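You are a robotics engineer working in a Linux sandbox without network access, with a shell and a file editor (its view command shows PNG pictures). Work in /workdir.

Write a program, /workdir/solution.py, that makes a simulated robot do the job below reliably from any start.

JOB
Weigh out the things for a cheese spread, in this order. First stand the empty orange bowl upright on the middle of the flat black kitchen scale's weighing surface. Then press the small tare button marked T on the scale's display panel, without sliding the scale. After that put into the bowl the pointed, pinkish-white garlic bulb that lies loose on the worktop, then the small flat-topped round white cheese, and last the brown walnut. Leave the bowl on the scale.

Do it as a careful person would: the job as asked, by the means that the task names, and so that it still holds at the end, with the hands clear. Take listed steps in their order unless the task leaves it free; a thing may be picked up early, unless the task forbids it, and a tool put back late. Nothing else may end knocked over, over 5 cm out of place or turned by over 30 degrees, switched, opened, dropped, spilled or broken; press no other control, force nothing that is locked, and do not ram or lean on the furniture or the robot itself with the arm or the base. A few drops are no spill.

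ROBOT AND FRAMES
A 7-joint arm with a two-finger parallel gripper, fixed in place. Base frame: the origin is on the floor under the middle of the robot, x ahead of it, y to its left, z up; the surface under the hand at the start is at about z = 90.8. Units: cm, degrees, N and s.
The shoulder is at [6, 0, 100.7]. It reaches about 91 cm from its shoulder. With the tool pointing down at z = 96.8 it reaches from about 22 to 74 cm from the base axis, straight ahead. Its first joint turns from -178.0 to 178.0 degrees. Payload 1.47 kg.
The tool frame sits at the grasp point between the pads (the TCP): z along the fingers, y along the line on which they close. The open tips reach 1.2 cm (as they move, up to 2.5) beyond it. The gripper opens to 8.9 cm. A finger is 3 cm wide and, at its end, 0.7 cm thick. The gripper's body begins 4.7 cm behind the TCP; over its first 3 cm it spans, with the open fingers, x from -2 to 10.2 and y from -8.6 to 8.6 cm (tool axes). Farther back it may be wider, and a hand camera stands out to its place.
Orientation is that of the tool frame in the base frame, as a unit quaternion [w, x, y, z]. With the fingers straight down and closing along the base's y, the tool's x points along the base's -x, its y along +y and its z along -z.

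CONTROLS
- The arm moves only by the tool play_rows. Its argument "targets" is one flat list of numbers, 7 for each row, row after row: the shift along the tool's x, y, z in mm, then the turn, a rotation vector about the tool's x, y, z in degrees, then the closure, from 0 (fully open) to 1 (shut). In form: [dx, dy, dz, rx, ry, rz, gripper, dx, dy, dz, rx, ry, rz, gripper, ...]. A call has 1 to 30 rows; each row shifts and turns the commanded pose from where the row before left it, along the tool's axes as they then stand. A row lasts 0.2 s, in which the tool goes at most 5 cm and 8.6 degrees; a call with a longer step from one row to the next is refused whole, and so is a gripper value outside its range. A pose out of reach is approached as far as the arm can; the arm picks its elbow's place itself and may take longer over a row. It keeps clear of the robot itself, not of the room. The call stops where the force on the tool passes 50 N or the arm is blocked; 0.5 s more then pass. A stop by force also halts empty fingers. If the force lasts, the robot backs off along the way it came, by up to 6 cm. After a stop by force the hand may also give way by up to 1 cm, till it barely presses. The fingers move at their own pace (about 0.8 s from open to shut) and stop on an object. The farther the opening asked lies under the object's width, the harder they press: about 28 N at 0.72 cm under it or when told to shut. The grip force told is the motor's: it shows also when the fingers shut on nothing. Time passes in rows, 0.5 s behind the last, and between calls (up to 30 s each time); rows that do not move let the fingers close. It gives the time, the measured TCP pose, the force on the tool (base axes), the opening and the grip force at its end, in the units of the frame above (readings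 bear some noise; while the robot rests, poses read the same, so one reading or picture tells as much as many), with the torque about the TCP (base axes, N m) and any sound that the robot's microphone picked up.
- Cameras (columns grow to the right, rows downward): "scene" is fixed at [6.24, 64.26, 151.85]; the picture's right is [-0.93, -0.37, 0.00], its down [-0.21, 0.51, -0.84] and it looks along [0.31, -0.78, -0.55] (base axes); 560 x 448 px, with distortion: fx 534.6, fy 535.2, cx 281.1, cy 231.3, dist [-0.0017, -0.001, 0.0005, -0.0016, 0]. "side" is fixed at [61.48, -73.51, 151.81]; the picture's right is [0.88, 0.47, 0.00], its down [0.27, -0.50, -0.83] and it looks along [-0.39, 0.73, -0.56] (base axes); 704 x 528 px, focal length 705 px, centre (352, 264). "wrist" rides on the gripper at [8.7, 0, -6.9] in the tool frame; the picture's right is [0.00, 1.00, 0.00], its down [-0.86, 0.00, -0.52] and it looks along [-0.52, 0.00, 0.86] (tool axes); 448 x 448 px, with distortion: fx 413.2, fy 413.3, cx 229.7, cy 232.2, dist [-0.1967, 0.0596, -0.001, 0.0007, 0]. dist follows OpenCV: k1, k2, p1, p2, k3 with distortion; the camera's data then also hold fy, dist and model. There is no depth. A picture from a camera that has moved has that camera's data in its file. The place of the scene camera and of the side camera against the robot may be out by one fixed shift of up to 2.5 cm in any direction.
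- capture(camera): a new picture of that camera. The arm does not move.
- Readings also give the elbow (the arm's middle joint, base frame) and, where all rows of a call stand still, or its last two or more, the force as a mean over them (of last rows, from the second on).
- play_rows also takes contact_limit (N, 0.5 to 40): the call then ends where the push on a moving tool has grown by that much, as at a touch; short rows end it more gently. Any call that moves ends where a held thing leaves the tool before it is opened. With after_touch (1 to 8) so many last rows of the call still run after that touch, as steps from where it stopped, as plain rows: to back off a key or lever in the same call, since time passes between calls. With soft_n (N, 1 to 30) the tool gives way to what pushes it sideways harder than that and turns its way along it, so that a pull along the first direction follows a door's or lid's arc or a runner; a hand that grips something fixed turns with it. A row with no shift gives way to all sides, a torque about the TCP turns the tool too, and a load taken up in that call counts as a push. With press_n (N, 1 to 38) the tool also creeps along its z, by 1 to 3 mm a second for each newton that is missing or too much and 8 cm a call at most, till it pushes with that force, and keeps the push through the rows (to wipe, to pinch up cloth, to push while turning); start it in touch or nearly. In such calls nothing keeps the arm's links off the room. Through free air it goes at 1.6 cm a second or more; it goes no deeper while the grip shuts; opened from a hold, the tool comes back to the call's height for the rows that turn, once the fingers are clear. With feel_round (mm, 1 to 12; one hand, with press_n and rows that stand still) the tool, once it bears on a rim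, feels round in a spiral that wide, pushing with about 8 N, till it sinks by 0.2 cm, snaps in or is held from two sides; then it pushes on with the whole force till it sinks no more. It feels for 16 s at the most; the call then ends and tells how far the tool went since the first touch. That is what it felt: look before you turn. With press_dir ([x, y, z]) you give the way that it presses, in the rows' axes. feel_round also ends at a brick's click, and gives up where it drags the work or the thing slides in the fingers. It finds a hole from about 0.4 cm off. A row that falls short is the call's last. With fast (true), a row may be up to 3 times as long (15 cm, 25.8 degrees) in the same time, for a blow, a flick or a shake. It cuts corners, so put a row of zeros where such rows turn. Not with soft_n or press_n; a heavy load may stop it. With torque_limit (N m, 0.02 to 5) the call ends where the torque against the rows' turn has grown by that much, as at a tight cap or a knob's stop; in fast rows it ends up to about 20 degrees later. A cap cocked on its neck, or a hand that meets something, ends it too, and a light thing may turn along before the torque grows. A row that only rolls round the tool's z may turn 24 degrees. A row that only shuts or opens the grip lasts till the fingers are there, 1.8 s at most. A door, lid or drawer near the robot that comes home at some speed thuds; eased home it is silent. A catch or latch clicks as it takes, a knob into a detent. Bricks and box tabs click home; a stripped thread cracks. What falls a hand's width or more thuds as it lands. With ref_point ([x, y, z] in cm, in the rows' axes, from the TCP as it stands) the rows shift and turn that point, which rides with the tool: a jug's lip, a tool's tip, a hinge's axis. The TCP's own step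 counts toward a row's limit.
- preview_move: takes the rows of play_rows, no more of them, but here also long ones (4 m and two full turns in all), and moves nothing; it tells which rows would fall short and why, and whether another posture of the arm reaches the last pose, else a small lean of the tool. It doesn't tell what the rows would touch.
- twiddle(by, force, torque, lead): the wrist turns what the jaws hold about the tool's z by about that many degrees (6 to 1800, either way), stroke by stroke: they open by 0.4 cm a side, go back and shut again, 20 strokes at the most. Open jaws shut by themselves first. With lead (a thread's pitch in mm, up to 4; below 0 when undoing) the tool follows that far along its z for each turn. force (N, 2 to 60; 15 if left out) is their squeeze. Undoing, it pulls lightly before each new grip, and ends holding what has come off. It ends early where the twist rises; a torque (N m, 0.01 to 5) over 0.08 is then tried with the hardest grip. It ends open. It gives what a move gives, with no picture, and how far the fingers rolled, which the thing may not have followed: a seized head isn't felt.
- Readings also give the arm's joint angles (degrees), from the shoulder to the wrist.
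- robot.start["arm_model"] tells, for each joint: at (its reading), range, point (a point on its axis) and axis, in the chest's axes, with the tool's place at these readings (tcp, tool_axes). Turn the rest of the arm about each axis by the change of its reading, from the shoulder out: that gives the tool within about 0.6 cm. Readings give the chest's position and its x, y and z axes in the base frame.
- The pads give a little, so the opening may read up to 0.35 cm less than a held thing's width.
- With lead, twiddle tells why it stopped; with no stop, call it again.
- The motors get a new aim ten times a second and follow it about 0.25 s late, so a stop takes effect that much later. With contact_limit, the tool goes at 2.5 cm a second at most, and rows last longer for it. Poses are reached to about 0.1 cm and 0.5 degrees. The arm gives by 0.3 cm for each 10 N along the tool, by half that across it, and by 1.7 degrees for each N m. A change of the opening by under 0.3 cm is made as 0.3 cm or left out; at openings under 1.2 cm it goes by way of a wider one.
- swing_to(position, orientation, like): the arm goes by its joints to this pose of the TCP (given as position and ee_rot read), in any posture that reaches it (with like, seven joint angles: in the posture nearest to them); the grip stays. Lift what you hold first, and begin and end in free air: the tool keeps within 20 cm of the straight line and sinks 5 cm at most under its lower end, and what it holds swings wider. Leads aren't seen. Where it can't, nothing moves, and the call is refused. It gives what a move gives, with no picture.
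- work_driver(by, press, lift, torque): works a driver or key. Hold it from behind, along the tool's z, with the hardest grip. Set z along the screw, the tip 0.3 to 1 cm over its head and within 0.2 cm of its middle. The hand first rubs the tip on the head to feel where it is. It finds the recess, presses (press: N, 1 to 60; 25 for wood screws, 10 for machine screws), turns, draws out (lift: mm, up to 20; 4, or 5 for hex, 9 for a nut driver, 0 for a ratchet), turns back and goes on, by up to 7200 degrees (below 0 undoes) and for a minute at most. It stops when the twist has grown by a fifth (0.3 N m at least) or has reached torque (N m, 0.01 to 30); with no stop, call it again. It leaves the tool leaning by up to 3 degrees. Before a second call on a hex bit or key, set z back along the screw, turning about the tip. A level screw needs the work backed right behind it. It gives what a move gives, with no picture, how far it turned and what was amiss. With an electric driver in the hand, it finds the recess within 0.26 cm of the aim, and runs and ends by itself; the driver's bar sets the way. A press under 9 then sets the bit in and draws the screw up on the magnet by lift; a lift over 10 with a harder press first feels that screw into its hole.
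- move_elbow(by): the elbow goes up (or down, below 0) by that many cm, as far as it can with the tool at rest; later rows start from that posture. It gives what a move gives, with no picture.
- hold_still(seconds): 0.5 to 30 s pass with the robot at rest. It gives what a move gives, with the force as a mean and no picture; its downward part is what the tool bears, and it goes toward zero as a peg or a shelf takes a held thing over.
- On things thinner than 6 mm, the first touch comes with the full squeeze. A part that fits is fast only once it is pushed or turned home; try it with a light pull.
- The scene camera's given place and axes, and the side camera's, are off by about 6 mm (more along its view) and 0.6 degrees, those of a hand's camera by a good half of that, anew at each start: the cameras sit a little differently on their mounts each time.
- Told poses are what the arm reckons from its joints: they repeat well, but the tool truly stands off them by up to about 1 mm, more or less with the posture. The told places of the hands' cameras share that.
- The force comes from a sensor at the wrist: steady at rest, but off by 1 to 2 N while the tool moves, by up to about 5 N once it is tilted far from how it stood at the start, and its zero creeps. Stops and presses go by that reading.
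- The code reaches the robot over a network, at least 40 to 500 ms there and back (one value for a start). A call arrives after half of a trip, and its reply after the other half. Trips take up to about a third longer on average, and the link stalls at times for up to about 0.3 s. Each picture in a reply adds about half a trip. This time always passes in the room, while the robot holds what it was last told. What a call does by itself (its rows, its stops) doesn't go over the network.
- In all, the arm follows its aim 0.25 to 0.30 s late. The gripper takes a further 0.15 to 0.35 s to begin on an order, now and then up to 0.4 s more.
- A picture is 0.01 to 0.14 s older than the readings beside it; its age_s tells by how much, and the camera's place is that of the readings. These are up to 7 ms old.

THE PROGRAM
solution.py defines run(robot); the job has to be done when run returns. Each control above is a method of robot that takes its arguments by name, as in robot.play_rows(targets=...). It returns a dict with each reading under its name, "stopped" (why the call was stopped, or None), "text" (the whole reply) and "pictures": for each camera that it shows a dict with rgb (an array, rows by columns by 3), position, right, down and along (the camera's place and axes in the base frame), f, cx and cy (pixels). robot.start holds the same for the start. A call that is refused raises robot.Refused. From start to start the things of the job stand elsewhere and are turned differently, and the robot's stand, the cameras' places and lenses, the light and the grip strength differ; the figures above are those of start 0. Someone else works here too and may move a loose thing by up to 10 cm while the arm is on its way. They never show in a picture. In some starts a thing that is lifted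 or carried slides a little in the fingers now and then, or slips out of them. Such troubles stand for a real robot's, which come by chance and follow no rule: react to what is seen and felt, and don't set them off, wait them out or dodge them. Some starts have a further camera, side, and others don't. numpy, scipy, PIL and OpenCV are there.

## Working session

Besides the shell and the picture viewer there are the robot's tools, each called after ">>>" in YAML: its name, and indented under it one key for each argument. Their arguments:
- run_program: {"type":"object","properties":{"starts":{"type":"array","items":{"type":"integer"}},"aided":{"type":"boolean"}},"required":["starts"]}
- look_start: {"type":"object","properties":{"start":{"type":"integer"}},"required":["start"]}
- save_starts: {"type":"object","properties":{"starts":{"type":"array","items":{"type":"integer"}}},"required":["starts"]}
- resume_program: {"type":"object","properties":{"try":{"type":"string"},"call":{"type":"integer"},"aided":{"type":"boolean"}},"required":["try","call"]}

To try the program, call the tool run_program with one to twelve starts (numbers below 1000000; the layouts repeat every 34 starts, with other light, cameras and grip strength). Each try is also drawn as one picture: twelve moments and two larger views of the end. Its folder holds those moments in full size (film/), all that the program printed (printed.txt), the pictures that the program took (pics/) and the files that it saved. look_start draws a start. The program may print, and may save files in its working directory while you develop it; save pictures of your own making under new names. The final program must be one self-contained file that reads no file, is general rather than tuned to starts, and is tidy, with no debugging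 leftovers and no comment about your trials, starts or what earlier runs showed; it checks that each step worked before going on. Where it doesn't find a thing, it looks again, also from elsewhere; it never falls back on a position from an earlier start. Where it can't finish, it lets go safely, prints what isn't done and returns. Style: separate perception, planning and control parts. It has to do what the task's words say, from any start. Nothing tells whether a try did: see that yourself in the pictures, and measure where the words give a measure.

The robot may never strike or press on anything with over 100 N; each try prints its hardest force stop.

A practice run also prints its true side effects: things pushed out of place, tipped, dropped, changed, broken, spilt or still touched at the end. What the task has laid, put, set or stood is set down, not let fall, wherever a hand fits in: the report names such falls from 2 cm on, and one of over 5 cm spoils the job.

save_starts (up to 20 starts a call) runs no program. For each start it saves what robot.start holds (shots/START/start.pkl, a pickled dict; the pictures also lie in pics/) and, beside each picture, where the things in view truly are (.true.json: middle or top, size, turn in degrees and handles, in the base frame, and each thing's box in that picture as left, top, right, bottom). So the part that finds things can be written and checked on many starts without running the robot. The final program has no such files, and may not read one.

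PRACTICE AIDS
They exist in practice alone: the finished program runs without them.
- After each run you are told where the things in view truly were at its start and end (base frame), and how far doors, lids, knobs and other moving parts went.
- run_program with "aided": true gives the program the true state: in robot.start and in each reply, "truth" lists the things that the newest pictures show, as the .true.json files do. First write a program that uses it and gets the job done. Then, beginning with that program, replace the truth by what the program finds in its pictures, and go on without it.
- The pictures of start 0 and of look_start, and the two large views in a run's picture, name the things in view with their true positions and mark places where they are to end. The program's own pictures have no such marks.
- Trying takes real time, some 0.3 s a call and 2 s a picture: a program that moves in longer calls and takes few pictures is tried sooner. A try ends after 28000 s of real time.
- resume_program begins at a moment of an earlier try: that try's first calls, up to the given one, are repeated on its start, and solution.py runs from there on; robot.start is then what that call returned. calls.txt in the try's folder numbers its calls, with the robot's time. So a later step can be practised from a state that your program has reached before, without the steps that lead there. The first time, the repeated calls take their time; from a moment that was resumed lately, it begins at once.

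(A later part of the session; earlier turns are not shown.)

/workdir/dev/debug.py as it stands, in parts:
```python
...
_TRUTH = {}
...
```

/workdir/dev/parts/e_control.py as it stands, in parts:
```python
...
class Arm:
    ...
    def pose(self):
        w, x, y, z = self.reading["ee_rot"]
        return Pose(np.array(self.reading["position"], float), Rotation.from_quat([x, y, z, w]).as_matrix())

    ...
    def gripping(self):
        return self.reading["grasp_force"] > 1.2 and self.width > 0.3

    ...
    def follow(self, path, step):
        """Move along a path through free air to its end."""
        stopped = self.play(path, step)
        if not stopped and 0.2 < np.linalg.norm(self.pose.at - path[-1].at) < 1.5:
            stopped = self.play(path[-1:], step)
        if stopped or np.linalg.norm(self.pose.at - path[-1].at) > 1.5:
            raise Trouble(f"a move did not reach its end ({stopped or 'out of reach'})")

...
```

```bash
        """Expect the held thing to be found below the hand."""
        thing, grip = self.held
        below = self.arm.pose.place(grip.middle)
        below[2] = self.scene.base_under(below)
        if thing == "bowl":
            self.scene.bowl = below
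        else:
            self.scene.places[thing] = below + thing.middle * UP

    def recover(self):
        """Put back whatever is still held, and get the hand clear."""
        if self.held and self.arm.gripping:
            try:
                taken = self.held[1].pose
                self.try_travel(taken.shifted(3 * UP))
                self.set_down(self.arm.pose.shifted((taken.at[2] - self.arm.pose.at[2]) * UP), 1.0, 2.0)
            except Trouble as trouble:
                print(f"Putting back: {trouble}.")
        if self.held:
            self.note_release()
            self.let_go()
        elif self.arm.pose.at[2] < self.scene.worktop + 15:
            self.arm.set_opening(max(self.arm.opening, self.arm.width + 1.0))
            self.lift(6.0)

    # ---- The steps, and their checks ------------------------------------------

    def stand_bowl(self):
        scene, arm = self.scene, self.arm
        self.locate_bowl()
        grips = rim_grips(Terrain(scene, ("bowl",)), scene.bowl)
        grip = self.travel_to_first(grips, lambda grip: (grip.hover.backed(6.0), grip.pose))
        arm.set_opening(grip.opening)
        for back in (6.0, 0.0):
            arm.follow([grip.hover.backed(back)], 2.0)
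            foot = fit_bowl(self.view(), scene.bowl)
            if foot is None:
                raise Trouble("the bowl is not where it was")
            grip, scene.bowl = grip.shifted(foot - scene.bowl), foot
        arm.follow([grip.hover], 1.0)
        self.reach_in(grip)
        arm.set_opening(1.8)
        arm.set_opening(0.0)
        if not arm.gripping or arm.width > 1.4:
            arm.set_opening(grip.opening)
            raise Trouble("the rim is not between the fingers")
        self.held, scene.bowl = ("bowl", grip), None
        self.lift(2.5)

        settings = bowl_settings(Terrain(scene), grip, scene.scale.at)
        setting = self.travel_to_first(settings, lambda pose: (pose.shifted(2.6 * UP), pose))
        if not any(self.sees_mark(setting, name) for name in ("brand", "display")):
            raise Trouble("the scale is not where it was")
        self.travel_to_first([setting], lambda pose: (pose.shifted(2.6 * UP),))
        if self.set_down(setting, 1.0, 2.0) > 1.6:
            raise Trouble("something is in the way on the scale")
        self.note_release()
        self.let_go()

    def sees_mark(self, setting, name):
        """Whether, with the bowl in the hand, a mark of the scale is found at its place."""
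        scale = self.scene.scale
        if not self.try_travel(mark_pose(setting, scale, name, np.sign(self.held[1].middle[1]))):
            return False
        view = self.view()
        pixel = find_mark(view, scale, name)
        return pixel is not None and level_distance(view.on_level(pixel, scale.at[2]), scale.place(MARKS[name][0])) < 0.7

    def bowl_is_centred(self):
        _, foot = self.look_at_scale()
        return foot is not None and level_distance(foot, self.scene.scale.at) < self.CENTRED

    def press_tare(self):
        force = min(3.0 * 1.8 ** self.presses, 30.0)
        self.arm.set_opening(0.0)
        presses = button_presses(Terrain(self.scene, ("scale",)), self.scene.scale)
        press = self.travel_to_first(presses, lambda pose: (pose.shifted(3 * UP), pose))
        self.arm.feel_toward(press.shifted(0.8 * UP), 0.3, 3.0)
        self.presses += 1
        self.arm.feel_toward(press.shifted(-(BUTTON_TRAVEL + 0.5 + 0.03 * force) * UP), 0.08, force, expected=1.1 + 0.03 * force)
        self.lift(4.0)

    def is_tared(self):
        view, foot = self.look_at_scale()
        self.last_look = view, foot
        return self.presses > 0 and foot is not None and display_shows_zero(view, self.scene.scale)

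    def add(self, kind):
        self.take(kind)
        scene, arm, grip = self.scene, self.arm, self.held[1]
        places = bowl_places(Terrain(scene), scene.bowl, grip, arm.width + RELEASE, leave_room=kind is GARLIC)

        def over_bowl(pose):
            return pose.shifted((scene.bowl[2] + BOWL_HEIGHT + 2.5 - pose.place(grip.points)[:, 2].min()) * UP)

        pose, spare = self.travel_to_first(places, lambda place: (over_bowl(place[0]), place[0]))
        foot = fit_bowl(self.view(), scene.bowl)
        if foot is None:
            raise Trouble("the bowl is not where it was")
        pose, scene.bowl = pose.shifted(foot - scene.bowl), foot
        arm.follow([over_bowl(pose)], 1.0)
        if self.set_down(pose, min(spare + 0.2, 1.0), 1.2) > 3.0:
            raise Trouble("something is in the way over the bowl")
        self.let_go()

    def take(self, kind):
        scene, arm = self.scene, self.arm
        blob = self.locate(kind)
        without = (kind, "scale") if scene.over_scale(scene.places[kind]) else (kind,)
        grips = thing_grips(Terrain(scene, without), kind, scene.places[kind], blob)
        grip = self.travel_to_first(grips, lambda grip: (grip.hover.shifted(4 * UP), grip.pose))
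        for above in (4.0, 0.0):
            arm.follow([grip.hover.shifted(above * UP)], 2.0)
            place = scene.places[kind]
            shift = closer_look(self.view(), kind, place)
            if shift is None:
                raise Trouble("it is not where it was")
            grip, scene.places[kind] = grip.shifted(shift), place + shift
            if arm.opening != grip.opening:
                arm.set_opening(grip.opening)
        arm.follow([grip.hover], 1.0)
        self.reach_in(grip)
        if not arm.close_gently(grip.width + 0.5, max(kind.least_width, grip.width - 1.5), kind.squeeze):
            arm.set_opening(grip.opening)
            raise Trouble("the fingers closed on nothing")
        self.held = kind, grip
        del scene.places[kind]
        self.lift(2.5)

    def is_in_bowl(self, kind):
        view, foot = self.look_at_scale()
        if foot is None or changed_area(*self.last_look, view, foot) < kind.radius ** 2:
            return False
        self.last_look = view, foot
        self.scene.places.pop(kind, None)
        self.scene.contents = pale_contents(view, foot, 3.8 if kind is GARLIC else 4.8, 2.4)
        return True

    # ---- Running them ---------------------------------------------------------

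    def attempt(self, action, what):
        """Run an action; after a trouble, tell of it and get the hand free.  Return what the action gave."""
        try:
            return action()
        except (Trouble, self.arm.robot.Refused) as trouble:
            print(f"To {what}: {trouble}.")
        try:
            self.recover()
        except (Trouble, self.arm.robot.Refused) as trouble:
            print(f"To get clear: {trouble}.")
        return None

    def achieve(self, what, action, check):
        for _ in range(self.ATTEMPTS):
            self.attempt(action, what)
            if self.attempt(check, what):
                return True
        return False

    def run(self):
        steps = [("find the scale", self.survey, lambda: self.scene.scale is not None),
                 ("stand the bowl on the middle of the scale", self.stand_bowl, self.bowl_is_centred),
                 ("press the tare button", self.press_tare, self.is_tared)]
        steps += [(f"put the {kind.name} into the bowl", partial(self.add, kind), partial(self.is_in_bowl, kind))
                  for kind in (GARLIC, CHEESE, WALNUT)]
        for number, step in enumerate(steps):
            if not self.achieve(*step):
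                print("Not done: " + "; ".join(what for what, _, _ in steps[number:]) + ".")
                return
        print("Done: the bowl stands on the tared scale with the garlic, the cheese and the walnut in it.")


def run(robot):
    Job(robot).run()
E
python3 - <<'E'
c=open('/workdir/dev/parts/c_perception2.py').read()
c=c.replace('''# ---- The bowl -----''','''def closer_look(view, kind, place):
    """How far a thing just under the hand lies from the place expected; None if it is not there."""
    for blob in find_blobs(view, kind.colour):
        middle = blob.at(place[2])
        if level_distance(middle, place) < 2.0 and 0.85 * kind.length[0] < blob.widths(middle).max() < 1.1 * kind.length[1]:
            return middle - place
    return None


def lies_loose(scene, place):
    """Whether a thing seen at this place lies free, and not in the bowl or in a tall vessel."""
    tall = scene.standing[scene.standing[:, 2] > scene.worktop + 10]
    around = tall[np.linalg.norm((tall - place)[:, :2], axis=1) < 9] - place
    sides = {int(bearing(offset) // 45) for offset in around}
    return len(sides) < 5 and (scene.bowl is None or level_distance(place, scene.bowl) > 5.0)


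# ---- The bowl -----''',1)
c=c.rstrip('\n')+'''


def fixed_points(scene):
    """The scene's standing points without those that belong to the things it knows by name."""
    known = [(place, kind.radius + 3.0, kind.height + 3.0) for kind, place in scene.places.items()]
    known.append((scene.scale.place([0.0, -1.8, 0.0]), 15.5, SCALE_HEIGHT + 2.5))
    if scene.bowl is not None:
        known.append((scene.bowl, BOWL_STRIPE[0] + 3.5, BOWL_HEIGHT + 4.0))
    points = scene.standing
    for middle, radius, height in known:
        points = points[(np.linalg.norm((points - middle)[:, :2], axis=1) > radius) | (points[:, 2] > scene.worktop + height)]
    return points
'''
open('/workdir/dev/parts/c_perception2.py','w').write(c)
d=open('/workdir/dev/parts/d_planning.py').read()
d=d.replace('''@dataclass(frozen=True)
class Grip:''','''RELEASE = 0.8               # how much the fingers open to let go in the bowl


@dataclass(frozen=True)
class Grip:''')
open('/workdir/dev/parts/d_planning.py','w').write(d)
E
cat > dev/debug.py <<'E'


# ---------------- development tracing (not part of the final program)
import pickle as _pickle, time as _time
np.set_printoptions(precision=2, suppress=True, linewidth=200)
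_LOG = []
_TRUTH = {}
_STD = ('t', 'position', 'ee_rot', 'force', 'wrist_torque', 'width', 'grasp_force', 'joint angles', 'elbow', 'chest position', 'chest axes', "joints allow a turn about the tool's z of")


class _Spy:
    def __init__(self, robot):
        self._r = robot; self.start = robot.start; self.Refused = robot.Refused; self.n = 0

    def __getattr__(self, name):
        def call(**k):
            self.n += 1
            try:
                r = getattr(self._r, name)(**k)
            except self._r.Refused as e:
                print('      [%d] REFUSED' % self.n, name, str(e)[:200]); raise
            for t in r.get('truth') or []:
                if t['name'] == 'garlic' and abs(t['size'][0] - 4.8) > 0.15 and t.get('tilt') != 16: continue
                _TRUTH[t['name']] = t
            if name == 'preview_move':
                if 'every row is in reach' not in r['text']: print('      [%d] preview:' % self.n, r['text'][:300].replace('\n', ' | '))
            elif name != 'capture':
                extra = [l[:150] for l in r['text'].split('\n') if l.split(':')[0] not in _STD and not l.startswith('mean force')]
                if name != 'swing_to' or extra:
                    print('      [%d] %s n=%d %s t=%.1f p=%s F=%s w=%.2f(%.2f) gf=%.1f J=%s %s' % (self.n, name[:4], len(k.get('targets', ())) // 7, k.get('contact_limit', ''), r['t'], r['position'], r['force'], r['width'], 8.9 * (1 - k['targets'][-1]) if 'targets' in k else 0, r['grasp_force'], [round(j) for j in r['joint angles']], extra or ''))
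            return r
        return call


def _fmt(v):
    if isinstance(v, Pose): return 'Pose(%s roll %.0f lean %s)' % (v.at, *roll_and_lean(v))
    if isinstance(v, Grip): return 'Grip(%s w %.2f)' % (_fmt(v.pose), v.width)
    if isinstance(v, Kind): return v.name
    if isinstance(v, (View, Blob, Job, Scene, Terrain)): return type(v).__name__
    if isinstance(v, (tuple, list)): return '(' + ', '.join(_fmt(x) for x in v[:3]) + ')'
    if isinstance(v, np.ndarray) and v.size > 12: return 'array%s' % (v.shape,)
    if isinstance(v, float): return '%.2f' % v
    return '' if callable(v) else str(v)


def _trace(owner, name, enter=False):
    f = owner[name] if isinstance(owner, dict) else getattr(owner, name)
    def g(*a, **k):
        if enter: print('>>', name, *[_fmt(x) for x in a[1:]])
        r = f(*a, **k)
        if not enter or r is not None: print('   =', name, _fmt(r))
        return r
    if isinstance(owner, dict): owner[name] = g
    else: setattr(owner, name, g)


for _n in 'survey sweep stand_bowl press_tare add take let_go recover locate look_at_scale bowl_is_centred is_tared is_in_bowl'.split(): _trace(Job, _n, True)
for _n in 'travel_to_first set_down sees_mark see_bowl'.split(): _trace(Job, _n)
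for _n in 'closer_look changed_area calibrate triangulate'.split(): _trace(globals(), _n)
_view = Job.view


def _logged_view(self):
    picture = self.arm.picture()
    _LOG.append(dict(picture=picture, reading={k: v for k, v in self.arm.reading.items() if k != 'pictures'}, mount=self.mount, held=self.held and self.held[1].points, truth=dict(_TRUTH), worktop=self.scene.worktop))
    if self.surveys and len(_LOG) > 21:
        print('      pic', len(_LOG) - 1, *['%s %s/%s' % (n[:6], _TRUTH[n]['centre'], _TRUTH[n].get('tilt')) for n in ('cereal bowl', 'garlic', 'goat cheese', 'walnut') if n in _TRUTH])
    return View(picture, self.arm.pose, self.arm.width, self.mount, self.held and self.held[1].points)


Job.view = _logged_view


def run(robot):
    job = Job(_Spy(robot))
    try:
        job.run()
    finally:
        s = job.scene
        print('END t', job.arm.reading['t'], 'worktop %.2f' % s.worktop, 'scale', s.scale and s.scale.at, 'bowl', s.bowl, 'cpu %.0f' % _time.process_time())
        _pickle.dump(dict(log=_LOG, standing=s.standing), open('log.pkl', 'wb'))
E
cat > dev/build.sh <<'E'
#!/bin/bash
cd /workdir
cat dev/parts/*.py > /tmp/final.py
if [ "$1" = final ]; then cp /tmp/final.py solution.py; else cat /tmp/final.py dev/debug.py > solution.py; fi
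python3 -c "import solution" && wc -l /tmp/final.py
E
chmod +x dev/build.sh && dev/build.sh
```

```text
1403 /tmp/final.py
```

>>> run_program:
  starts: [0]
  aided: true

```text
start 0: the program ran to its end; ended at 227 s after 162 calls; force stops 0; side effects: none; picture: runs/009_start0/film.png
truly, at the start (base frame, cm): cereal bowl middle [52.2, -6.0, 94.3], turned -92.0 degrees; kitchen scale pan top [40.1, 23.9, 92.6], turned -89.0 degrees; kitchen scale tare button middle [29.7, 18.4, 92.7], slid to -0.0 (shut 0.0, open 0.2); garlic middle [34.2, -36.4, 93.1], turned -135.0 degrees; goat cheese middle [38.9, -27.1, 92.3], turned 127.0 degrees; walnut middle [40.6, -15.7, 92.0], turned -99.0 degrees; herb tin middle [51.2, -24.0, 93.1], turned 1.0 degrees; kitchen scale middle [38.3, 23.9, 91.7], turned -89.0 degrees
truly, at the end (base frame, cm): cereal bowl middle [51.8, -6.3, 94.3], turned -87.0 degrees; kitchen scale pan top [40.1, 23.9, 92.6], turned -89.0 degrees; kitchen scale tare button middle [29.7, 18.4, 92.7], slid to -0.0 (shut 0.0, open 0.2); garlic middle [34.2, -36.4, 93.1], turned -135.0 degrees; goat cheese middle [38.9, -27.1, 92.3], turned 127.0 degrees; walnut middle [40.6, -15.7, 92.0], turned -99.0 degrees; kitchen scale middle [38.3, 23.9, 91.7], turned -89.0 degrees
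truly, parts that move: kitchen scale tare button slides from 0 (shut) to 2 (open) mm: -0 at the start, -0 to -0 on the way, -0 at the end
00, 18, 86, -16] 
   = travel_to_first Grip(Pose([ 50.05 -12.46  97.69] roll -1 lean [18.  0.  0.]) w 0.70)
      [147] play n=2  t=204.2 p=[49.12, -15.69, 108.18] F=[0.2, 0.6, -0.5] w=4.23(4.20) gf=0.0 J=[-21, -1, -8, 101, 17, 86, -16] 
      [148] play n=1  t=205.2 p=[49.12, -15.69, 108.18] F=[0.2, 0.5, -0.4] w=4.23(4.20) gf=0.0 J=[-21, -1, -8, 101, 17, 86, -16] 
      pic 42 cereal [51.8, -6.2, 94.3]/0 garlic [77.6, 0.9, 93.3]/34 goat c [38.9, -27.1, 92.3]/0 walnut [40.6, -15.7, 92.0]/46
      [150] play n=3  t=206.8 p=[49.73, -14.13, 102.4] F=[0.1, 0.4, -0.2] w=4.23(4.20) gf=0.0 J=[-19, -2, -7, 110, 18, 76, -17] 
      pic 43 cereal [51.8, -6.2, 94.3]/0 garlic [77.6, 0.9, 93.3]/34 goat c [38.9, -27.1, 92.3]/0 walnut [40.6, -15.7, 92.0]/46
      [152] play n=1  t=208.1 p=[49.7, -14.15, 102.38] F=[0.2, 0.5, -0.4] w=4.23(4.20) gf=0.0 J=[-19, -2, -7, 110, 18, 76, -17] 
      [153] play n=17 3.0 t=212.3 p=[50.09, -12.69, 97.74] F=[0.5, 0.5, -0.6] w=4.23(4.20) gf=0.1 J=[-18, -1, -6, 117, 18, 68, -17] 
      [154] play n=2  t=214.2 p=[50.1, -12.66, 97.74] F=[0.5, 0.6, -0.5] w=1.85(1.80) gf=0.1 J=[-18, -1, -6, 117, 18, 68, -17] 
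      [155] play n=2  t=215.9 p=[50.1, -12.63, 97.77] F=[0.4, 2.3, 0.7] w=0.24(0.00) gf=24.9 J=[-18, -1, -6, 117, 19, 68, -17] 
      [156] play n=2  t=217.7 p=[50.08, -12.7, 97.77] F=[0.2, 0.8, -0.5] w=4.20(4.20) gf=0.1 J=[-18, -1, -6, 117, 19, 68, -17] 
To stand the bowl on the middle of the scale: the rim is not between the fingers.
>> recover
      [157] play n=2  t=219.2 p=[50.08, -12.7, 97.77] F=[0.3, 0.7, -0.5] w=5.21(5.20) gf=0.1 J=[-18, -1, -6, 117, 19, 68, -17] 
      [158] play n=6  t=221.2 p=[50.08, -12.73, 103.72] F=[0.0, 0.5, -0.6] w=5.21(5.20) gf=0.0 J=[-18, -2, -6, 109, 18, 77, -14] 
>> bowl_is_centred
>> look_at_scale
      [160] play n=10  t=224.2 p=[31.14, 19.2, 117.41] F=[0.0, 0.3, -1.0] w=5.21(5.20) gf=0.1 J=[3, -55, 17, 132, 24, 76, -22] 
      [161] play n=2  t=226.2 p=[31.15, 19.19, 117.44] F=[0.3, 0.3, -0.8] w=8.89(8.90) gf=0.0 J=[3, -55, 16, 132, 24, 76, -22] 
      pic 44 cereal [51.8, -6.3, 94.3]/0 garlic [34.2, -36.4, 93.1]/16 goat c [38.9, -27.1, 92.3]/0 walnut [40.6, -15.7, 92.0]/46
   = see_bowl None
   = look_at_scale (View, None)
   = bowl_is_centred False
Not done: stand the bowl on the middle of the scale; press the tare button; put the garlic into the bowl; put the cheese into the bowl; put the walnut into the bowl.
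END t 226.2 worktop 90.89 scale [40.02 23.88 92.69] bowl [51.77 -6.26 90.89] cpu 18
```

```bash
cd /workdir && head -90 runs/009_start0/printed.txt | cut -c1-230
```

```text
>> survey
>> sweep
   = sweep ((View, View, View), (View, View, View))
      [44] play n=5  t=53.1 p=[2.44, 41.79, 127.06] F=[0.3, 0.6, -0.4] w=8.89(8.90) gf=0.1 J=[91, -20, 3, 94, 1, 84, -1] 
      [47] play n=4  t=57.8 p=[35.05, 20.91, 115.35] F=[0.1, 0.9, -0.3] w=8.89(8.90) gf=0.0 J=[34, -37, 1, 125, 1, 73, -1] 
      pic 21 cereal [52.2, -6.0, 94.3]/0 garlic [34.2, -36.4, 93.1]/16 goat c [38.9, -27.1, 92.3]/0 walnut [40.6, -15.7, 92.0]/46
      [50] play n=11  t=61.5 p=[38.98, 18.23, 115.03] F=[0.4, 0.7, -0.4] w=8.89(8.90) gf=0.1 J=[14, -22, 10, 109, 5, 88, 64] 
      pic 22 cereal [52.2, -6.0, 94.3]/0 garlic [73.4, 5.7, 93.4]/19 goat c [38.9, -27.1, 92.3]/0 walnut [40.6, -15.7, 92.0]/46
      [53] play n=21  t=67.8 p=[33.68, 25.55, 115.04] F=[-0.1, 0.3, 0.0] w=8.89(8.90) gf=0.1 J=[43, -22, 0, 109, -1, 88, -68] 
      pic 23 cereal [52.2, -6.0, 94.3]/0 garlic [34.2, -36.4, 93.1]/16 goat c [38.9, -27.1, 92.3]/0 walnut [40.6, -15.7, 92.0]/46
      [56] play n=11  t=71.4 p=[30.06, 17.35, 113.85] F=[0.1, 0.6, -0.6] w=8.89(8.90) gf=0.2 J=[21, -64, 8, 146, 13, 63, -11] 
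      pic 24 cereal [52.2, -6.0, 94.3]/0 garlic [34.2, -36.4, 93.1]/16 goat c [38.9, -27.1, 92.3]/0 walnut [40.6, -15.7, 92.0]/46
   = calibrate ([-0.03  0.25 -0.25 -0.1  -0.14 -0.02], Pose([40.   23.95 92.69] roll 124 lean [0. 0. 0.]), 0.23)
>> stand_bowl
      [59] play n=8  t=78.5 p=[46.51, -5.11, 118.94] F=[0.1, 0.3, -0.3] w=8.89(8.90) gf=0.0 J=[-4, -32, -3, 119, -2, 66, 2] 
      pic 25 cereal [52.2, -6.0, 94.3]/0 garlic [77.6, 0.9, 93.3]/34 goat c [38.9, -27.1, 92.3]/0 walnut [40.6, -15.7, 92.0]/46
   = see_bowl [52.17 -5.99 90.89]
      [62] play n=5  t=81.0 p=[49.56, -15.69, 108.2] F=[0.2, 0.0, -0.2] w=8.89(8.90) gf=0.1 J=[-6, -1, -22, 100, 17, 85, -16] 
   = travel_to_first Grip(Pose([ 50.47 -12.32  97.69] roll -0 lean [18.  0.  0.]) w 0.70)
      [63] play n=2  t=83.8 p=[49.66, -15.75, 108.18] F=[0.1, 0.5, -0.1] w=4.17(4.20) gf=0.0 J=[-7, -1, -22, 100, 17, 85, -16] 
      [64] play n=1  t=84.7 p=[49.57, -15.63, 108.18] F=[-0.2, 0.2, -0.7] w=4.17(4.20) gf=0.1 J=[-7, 0, -22, 99, 17, 86, -15] 
      pic 26 cereal [52.2, -6.0, 94.3]/0 garlic [77.6, 0.9, 93.3]/34 goat c [38.9, -27.1, 92.3]/0 walnut [40.6, -15.7, 92.0]/46
      [66] play n=3  t=86.5 p=[50.18, -13.94, 102.41] F=[0.1, 0.2, -0.2] w=4.17(4.20) gf=0.0 J=[-5, -1, -20, 109, 18, 76, -16] 
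      pic 27 cereal [52.2, -6.0, 94.3]/0 garlic [77.6, 0.9, 93.3]/34 goat c [38.9, -27.1, 92.3]/0 walnut [40.6, -15.7, 92.0]/46
      [68] play n=1  t=87.7 p=[50.15, -14.0, 102.39] F=[0.0, 0.1, -0.4] w=4.17(4.20) gf=0.0 J=[-5, -1, -20, 110, 18, 75, -16] 
      [69] play n=17 3.0 t=91.9 p=[50.52, -12.52, 97.7] F=[0.2, 0.1, -0.4] w=4.17(4.20) gf=0.0 J=[-5, 0, -20, 116, 20, 68, -17] 
      [70] play n=2  t=93.4 p=[50.52, -12.53, 97.72] F=[0.0, 0.2, -0.3] w=1.75(1.80) gf=0.0 J=[-5, 0, -20, 116, 20, 68, -17] 
      [71] play n=2  t=95.2 p=[50.56, -12.52, 97.73] F=[1.0, 0.3, -0.5] w=0.28(0.00) gf=24.9 J=[-5, 0, -20, 116, 20, 68, -17] 
      [72] play n=2  t=96.9 p=[50.56, -12.52, 97.73] F=[0.4, 0.2, -0.6] w=4.20(4.20) gf=0.2 J=[-5, 0, -20, 116, 20, 68, -17] 
To stand the bowl on the middle of the scale: the rim is not between the fingers.
>> recover
      [73] play n=2  t=98.4 p=[50.56, -12.52, 97.73] F=[0.3, 0.2, -0.5] w=5.21(5.20) gf=0.0 J=[-5, 0, -20, 116, 20, 68, -17] 
      [74] play n=6  t=100.4 p=[50.54, -12.5, 103.72] F=[0.2, 0.5, -0.4] w=5.21(5.20) gf=0.0 J=[-5, -2, -19, 108, 18, 77, -14] 
>> bowl_is_centred
>> look_at_scale
      [76] play n=10  t=103.4 p=[30.92, 19.13, 117.36] F=[0.4, 0.9, -0.6] w=5.21(5.20) gf=0.1 J=[17, -53, 10, 133, 15, 72, -14] 
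      [77] play n=2  t=105.4 p=[31.02, 19.09, 117.39] F=[0.3, 0.6, -0.3] w=8.89(8.90) gf=0.0 J=[17, -53, 10, 133, 15, 72, -14] 
      pic 28 cereal [51.9, -6.1, 94.3]/0 garlic [34.2, -36.4, 93.1]/16 goat c [38.9, -27.1, 92.3]/0 walnut [40.6, -15.7, 92.0]/46
   = see_bowl None
   = look_at_scale (View, None)
   = bowl_is_centred False
>> stand_bowl
      [80] play n=8  t=109.2 p=[46.53, -5.27, 118.82] F=[0.4, 0.4, -0.3] w=8.89(8.90) gf=0.1 J=[-7, -32, 0, 120, 0, 65, 0] 
      pic 29 cereal [51.9, -6.1, 94.3]/0 garlic [77.6, 0.9, 93.3]/34 goat c [38.9, -27.1, 92.3]/0 walnut [40.6, -15.7, 92.0]/46
   = see_bowl [51.88 -6.04 90.89]
      [83] play n=5  t=111.8 p=[49.21, -15.64, 108.17] F=[0.0, 1.0, 0.0] w=8.89(8.90) gf=0.3 J=[-10, -1, -19, 100, 17, 86, -16] 
   = travel_to_first Grip(Pose([ 50.19 -12.36  97.69] roll -1 lean [18.  0.  0.]) w 0.70)
      [84] play n=2  t=114.5 p=[49.24, -15.75, 108.08] F=[0.1, 0.5, -0.3] w=4.20(4.20) gf=0.1 J=[-10, -1, -19, 100, 17, 86, -16] 
      [85] play n=1  t=115.5 p=[49.31, -15.63, 108.22] F=[0.1, 0.3, -0.4] w=4.20(4.20) gf=0.0 J=[-10, -1, -19, 100, 17, 85, -16] 
      pic 30 cereal [51.9, -6.1, 94.3]/0 garlic [77.6, 0.9, 93.3]/34 goat c [38.9, -27.1, 92.3]/0 walnut [40.6, -15.7, 92.0]/46
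      [87] play n=4  t=117.4 p=[49.84, -13.98, 102.46] F=[0.1, 0.6, -0.3] w=4.20(4.20) gf=0.0 J=[-9, -2, -17, 110, 18, 76, -16] 
      pic 31 cereal [51.9, -6.1, 94.3]/0 garlic [77.6, 0.9, 93.3]/34 goat c [38.9, -27.1, 92.3]/0 walnut [40.6, -15.7, 92.0]/46
      [89] play n=1  t=118.7 p=[49.78, -14.1, 102.38] F=[0.2, 0.3, -0.5] w=4.20(4.20) gf=0.0 J=[-9, -2, -17, 110, 18, 76, -17] 
      [90] play n=17 3.0 t=122.8 p=[50.25, -12.34, 97.76] F=[0.1, 0.3, -0.6] w=4.20(4.20) gf=0.0 J=[-8, 0, -16, 117, 19, 68, -17] 
      [91] play n=2  t=124.3 p=[50.25, -12.36, 97.79] F=[0.0, 0.3, -0.6] w=1.78(1.80) gf=0.1 J=[-8, 0, -16, 117, 19, 68, -17] 
      [92] play n=2  t=126.1 p=[50.25, -12.37, 97.78] F=[0.4, -0.2, -0.6] w=0.24(0.00) gf=25.4 J=[-8, 0, -16, 117, 19, 68, -17] 
      [93] play n=2  t=127.8 p=[50.25, -12.37, 97.79] F=[0.1, 0.4, -0.6] w=4.20(4.20) gf=0.0 J=[-8, 0, -16, 117, 19, 68, -17] 
To stand the bowl on the middle of the scale: the rim is not between the fingers.
>> recover
      [94] play n=2  t=129.4 p=[50.25, -12.37, 97.78] F=[0.0, 0.4, -0.6] w=5.21(5.20) gf=0.0 J=[-8, 0, -16, 117, 19, 68, -17] 
      [95] play n=6  t=131.3 p=[50.15, -12.39, 103.79] F=[0.0, 0.3, -0.5] w=5.21(5.20) gf=0.0 J=[-8, -2, -16, 109, 18, 77, -14] 
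>> bowl_is_centred
>> look_at_scale
      [97] play n=10  t=134.4 p=[31.11, 19.19, 117.37] F=[0.4, 0.5, -0.5] w=5.21(5.20) gf=0.0 J=[14, -53, 12, 132, 16, 73, -15] 
      [98] play n=2  t=136.1 p=[31.13, 19.18, 117.37] F=[0.3, 0.4, -0.6] w=8.89(8.90) gf=0.1 J=[14, -53, 12, 132, 16, 73, -15] 
      pic 32 cereal [51.9, -6.0, 94.3]/0 garlic [34.2, -36.4, 93.1]/16 goat c [38.9, -27.1, 92.3]/0 walnut [40.6, -15.7, 92.0]/46
   = see_bowl None
   = look_at_scale (View, None)
   = bowl_is_centred False
>> stand_bowl
      [101] play n=8  t=139.5 p=[46.48, -5.44, 118.86] F=[0.2, 0.6, 0.1] w=8.89(8.90) gf=0.0 J=[-10, -32, 1, 119, 1, 66, -1] 
      pic 33 cereal [51.9, -6.0, 94.3]/0 garlic [77.6, 0.9, 93.3]/34 goat c [38.9, -27.1, 92.3]/0 walnut [40.6, -15.7, 92.0]/46
   = see_bowl [51.83 -5.99 90.89]
      [104] play n=5  t=142.0 p=[49.29, -15.56, 108.2] F=[0.4, 0.5, 0.0] w=8.89(8.90) gf=0.2 J=[-12, -2, -16, 101, 17, 85, -16] 
   = travel_to_first Grip(Pose([ 50.13 -12.31  97.69] roll -1 lean [18.  0.  0.]) w 0.70)
      [105] play n=2  t=144.0 p=[49.29, -15.56, 108.16] F=[0.2, 0.4, -0.5] w=4.20(4.20) gf=0.1 J=[-12, -2, -16, 101, 17, 85, -16] 
      [106] play n=1  t=144.9 p=[49.17, -15.6, 108.14] F=[0.4, 0.2, -0.2] w=4.20(4.20) gf=0.0 J=[-13, -1, -16, 100, 17, 86, -16] 
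      pic 34 cereal [51.9, -6.0, 94.3]/0 garlic [77.6, 0.9, 93.3]/34 goat c [38.9, -27.1, 92.3]/0 walnut [40.6, -15.7, 92.0]/46
      [108] play n=3  t=146.6 p=[49.82, -13.97, 102.49] F=[0.1, 0.4, -0.3] w=4.20(4.20) gf=0.0 J=[-11, -2, -15, 110, 18, 76, -16] 
      pic 35 cereal [51.9, -6.0, 94.3]/0 garlic [77.6, 0.9, 93.3]/34 goat c [38.9, -27.1, 92.3]/0 walnut [40.6, -15.7, 92.0]/46
      [110] play n=1  t=147.9 p=[49.64, -13.93, 102.4] F=[0.1, 0.4, -0.2] w=4.20(4.20) gf=0.0 J=[-11, -2, -15, 110, 18, 76, -16] 
      [111] play n=17 3.0 t=152.0 p=[50.3, -12.47, 97.69] F=[0.0, 0.6, -0.5] w=4.20(4.20) gf=0.1 J=[-10, 0, -14, 116, 19, 68, -17] 
      [112] play n=2  t=153.7 p=[50.3, -12.5, 97.71] F=[0.0, 0.4, -0.5] w=1.78(1.80) gf=0.1 J=[-10, 0, -14, 116, 20, 68, -17] 
      [113] play n=2  t=155.3 p=[50.31, -12.47, 97.73] F=[0.5, 1.4, 0.2] w=0.24(0.00) gf=24.4 J=[-10, 0, -14, 116, 20, 68, -17] 
      [114] play n=2  t=157.0 p=[50.3, -12.46, 97.73] F=[0.1, 0.5, -0.4] w=4.20(4.20) gf=0.1 J=[-10, 0, -14, 116, 19, 68, -17] 
To stand the bowl on the middle of the scale: the rim is not between the fingers.
>> recover
      [115] play n=2  t=158.6 p=[50.3, -12.46, 97.73] F=[0.1, 0.4, -0.4] w=5.21(5.20) gf=0.0 J=[-10, 0, -14, 116, 19, 68, -17] 
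      [116] play n=6  t=160.5 p=[50.21, -12.51, 103.72] F=[0.1, 0.5, -0.3] w=5.21(5.20) gf=0.0 J=[-11, -2, -14, 109, 18, 77, -14] 
>> bowl_is_centred
```

```bash
cd /workdir && python3 - <<'E'
e=open('dev/parts/e_control.py').read()
e=e.replace('self.width > 0.3','self.width > 0.1').replace('0.2 < np.linalg.norm(self.pose.at - path[-1].at) < 1.5','0.35 < np.linalg.norm(self.pose.at - path[-1].at) < 1.5')
open('dev/parts/e_control.py','w').write(e)
d=open('dev/debug.py').read()
d=d.replace("_LOG = []","""import builtins as _b
_F = []


def _p(*a):
    _F.append(' '.join(str(x) for x in a))


def print(*a):
    _p('!!', *a); _b.print(*a)


_LOG = []""")
head,tail=d.split('_LOG = []')
tail=tail.replace("print(","_p(").replace("_p('END","print('END")
tail=tail.replace("        _pickle.dump","        open('trace.txt', 'w').write('\\n'.join(_F) + '\\n')\n        _pickle.dump")
tail=tail.replace("if t['name'] == 'garlic' and abs(t['size'][0] - 4.8) > 0.15 and t.get('tilt') != 16: continue","if t['name'] == 'garlic' and (t['centre'][:2] in _JAR or (not _TRUTH.get('go') and t.get('tilt') != 16)):\n                    _JAR.append(t['centre'][:2]); continue")
tail=tail.replace("_TRUTH = {}","_TRUTH = {}\n_JAR = []").replace("    if self.surveys and len(_LOG) > 21:\n","    if self.surveys and len(_LOG) > 21:\n        _TRUTH['go'] = self.presses\n")
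tail=tail.replace("J=%s %s'","J3=%s %s'").replace("[round(j) for j in r['joint angles']]","round(r['joint angles'][2])")
open('dev/debug.py','w').write(head+'_LOG = []'+tail)
E
dev/build.sh
```

```text
1403 /tmp/final.py
```

>>> run_program:
  starts: [0]
  aided: true

```text
start 0: the program ran to its end; ended at 379 s after 259 calls; force stops 0; side effects: none; picture: runs/010_start0/film.png
truly, at the start (base frame, cm): cereal bowl middle [52.2, -6.0, 94.3], turned -92.0 degrees; kitchen scale pan top [40.1, 23.9, 92.6], turned -89.0 degrees; kitchen scale tare button middle [29.7, 18.4, 92.7], slid to -0.0 (shut 0.0, open 0.2); garlic middle [34.2, -36.4, 93.1], turned -135.0 degrees; goat cheese middle [38.9, -27.1, 92.3], turned 127.0 degrees; walnut middle [40.6, -15.7, 92.0], turned -99.0 degrees; herb tin middle [51.2, -24.0, 93.1], turned 1.0 degrees; kitchen scale middle [38.3, 23.9, 91.7], turned -89.0 degrees
truly, at the end (base frame, cm): cereal bowl middle [40.2, 23.7, 96.1], turned -63.0 degrees; kitchen scale pan top [40.1, 23.9, 92.6], turned -89.0 degrees; kitchen scale tare button middle [29.7, 18.4, 92.7], slid to -0.0 (shut 0.0, open 0.2); garlic middle [39.9, 23.6, 96.4], turned -110.0 degrees; goat cheese middle [37.8, 21.9, 98.4], turned 179.0 degrees; walnut middle [42.8, 25.5, 97.1], turned 31.0 degrees; kitchen scale middle [38.3, 23.9, 91.7], turned -89.0 degrees
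truly, parts that move: kitchen scale tare button slides from 0 (shut) to 2 (open) mm: -0 at the start, -0 to 0.9 on the way, -0 at the end
To stand the bowl on the middle of the scale: the bowl is not where it was.
To stand the bowl on the middle of the scale: something is in the way on the scale.
Done: the bowl stands on the tared scale with the garlic, the cheese and the walnut in it.
END t 378.4 worktop 90.85 scale [40.03 23.89 92.65] bowl [40.15 23.72 92.65] cpu 25
```

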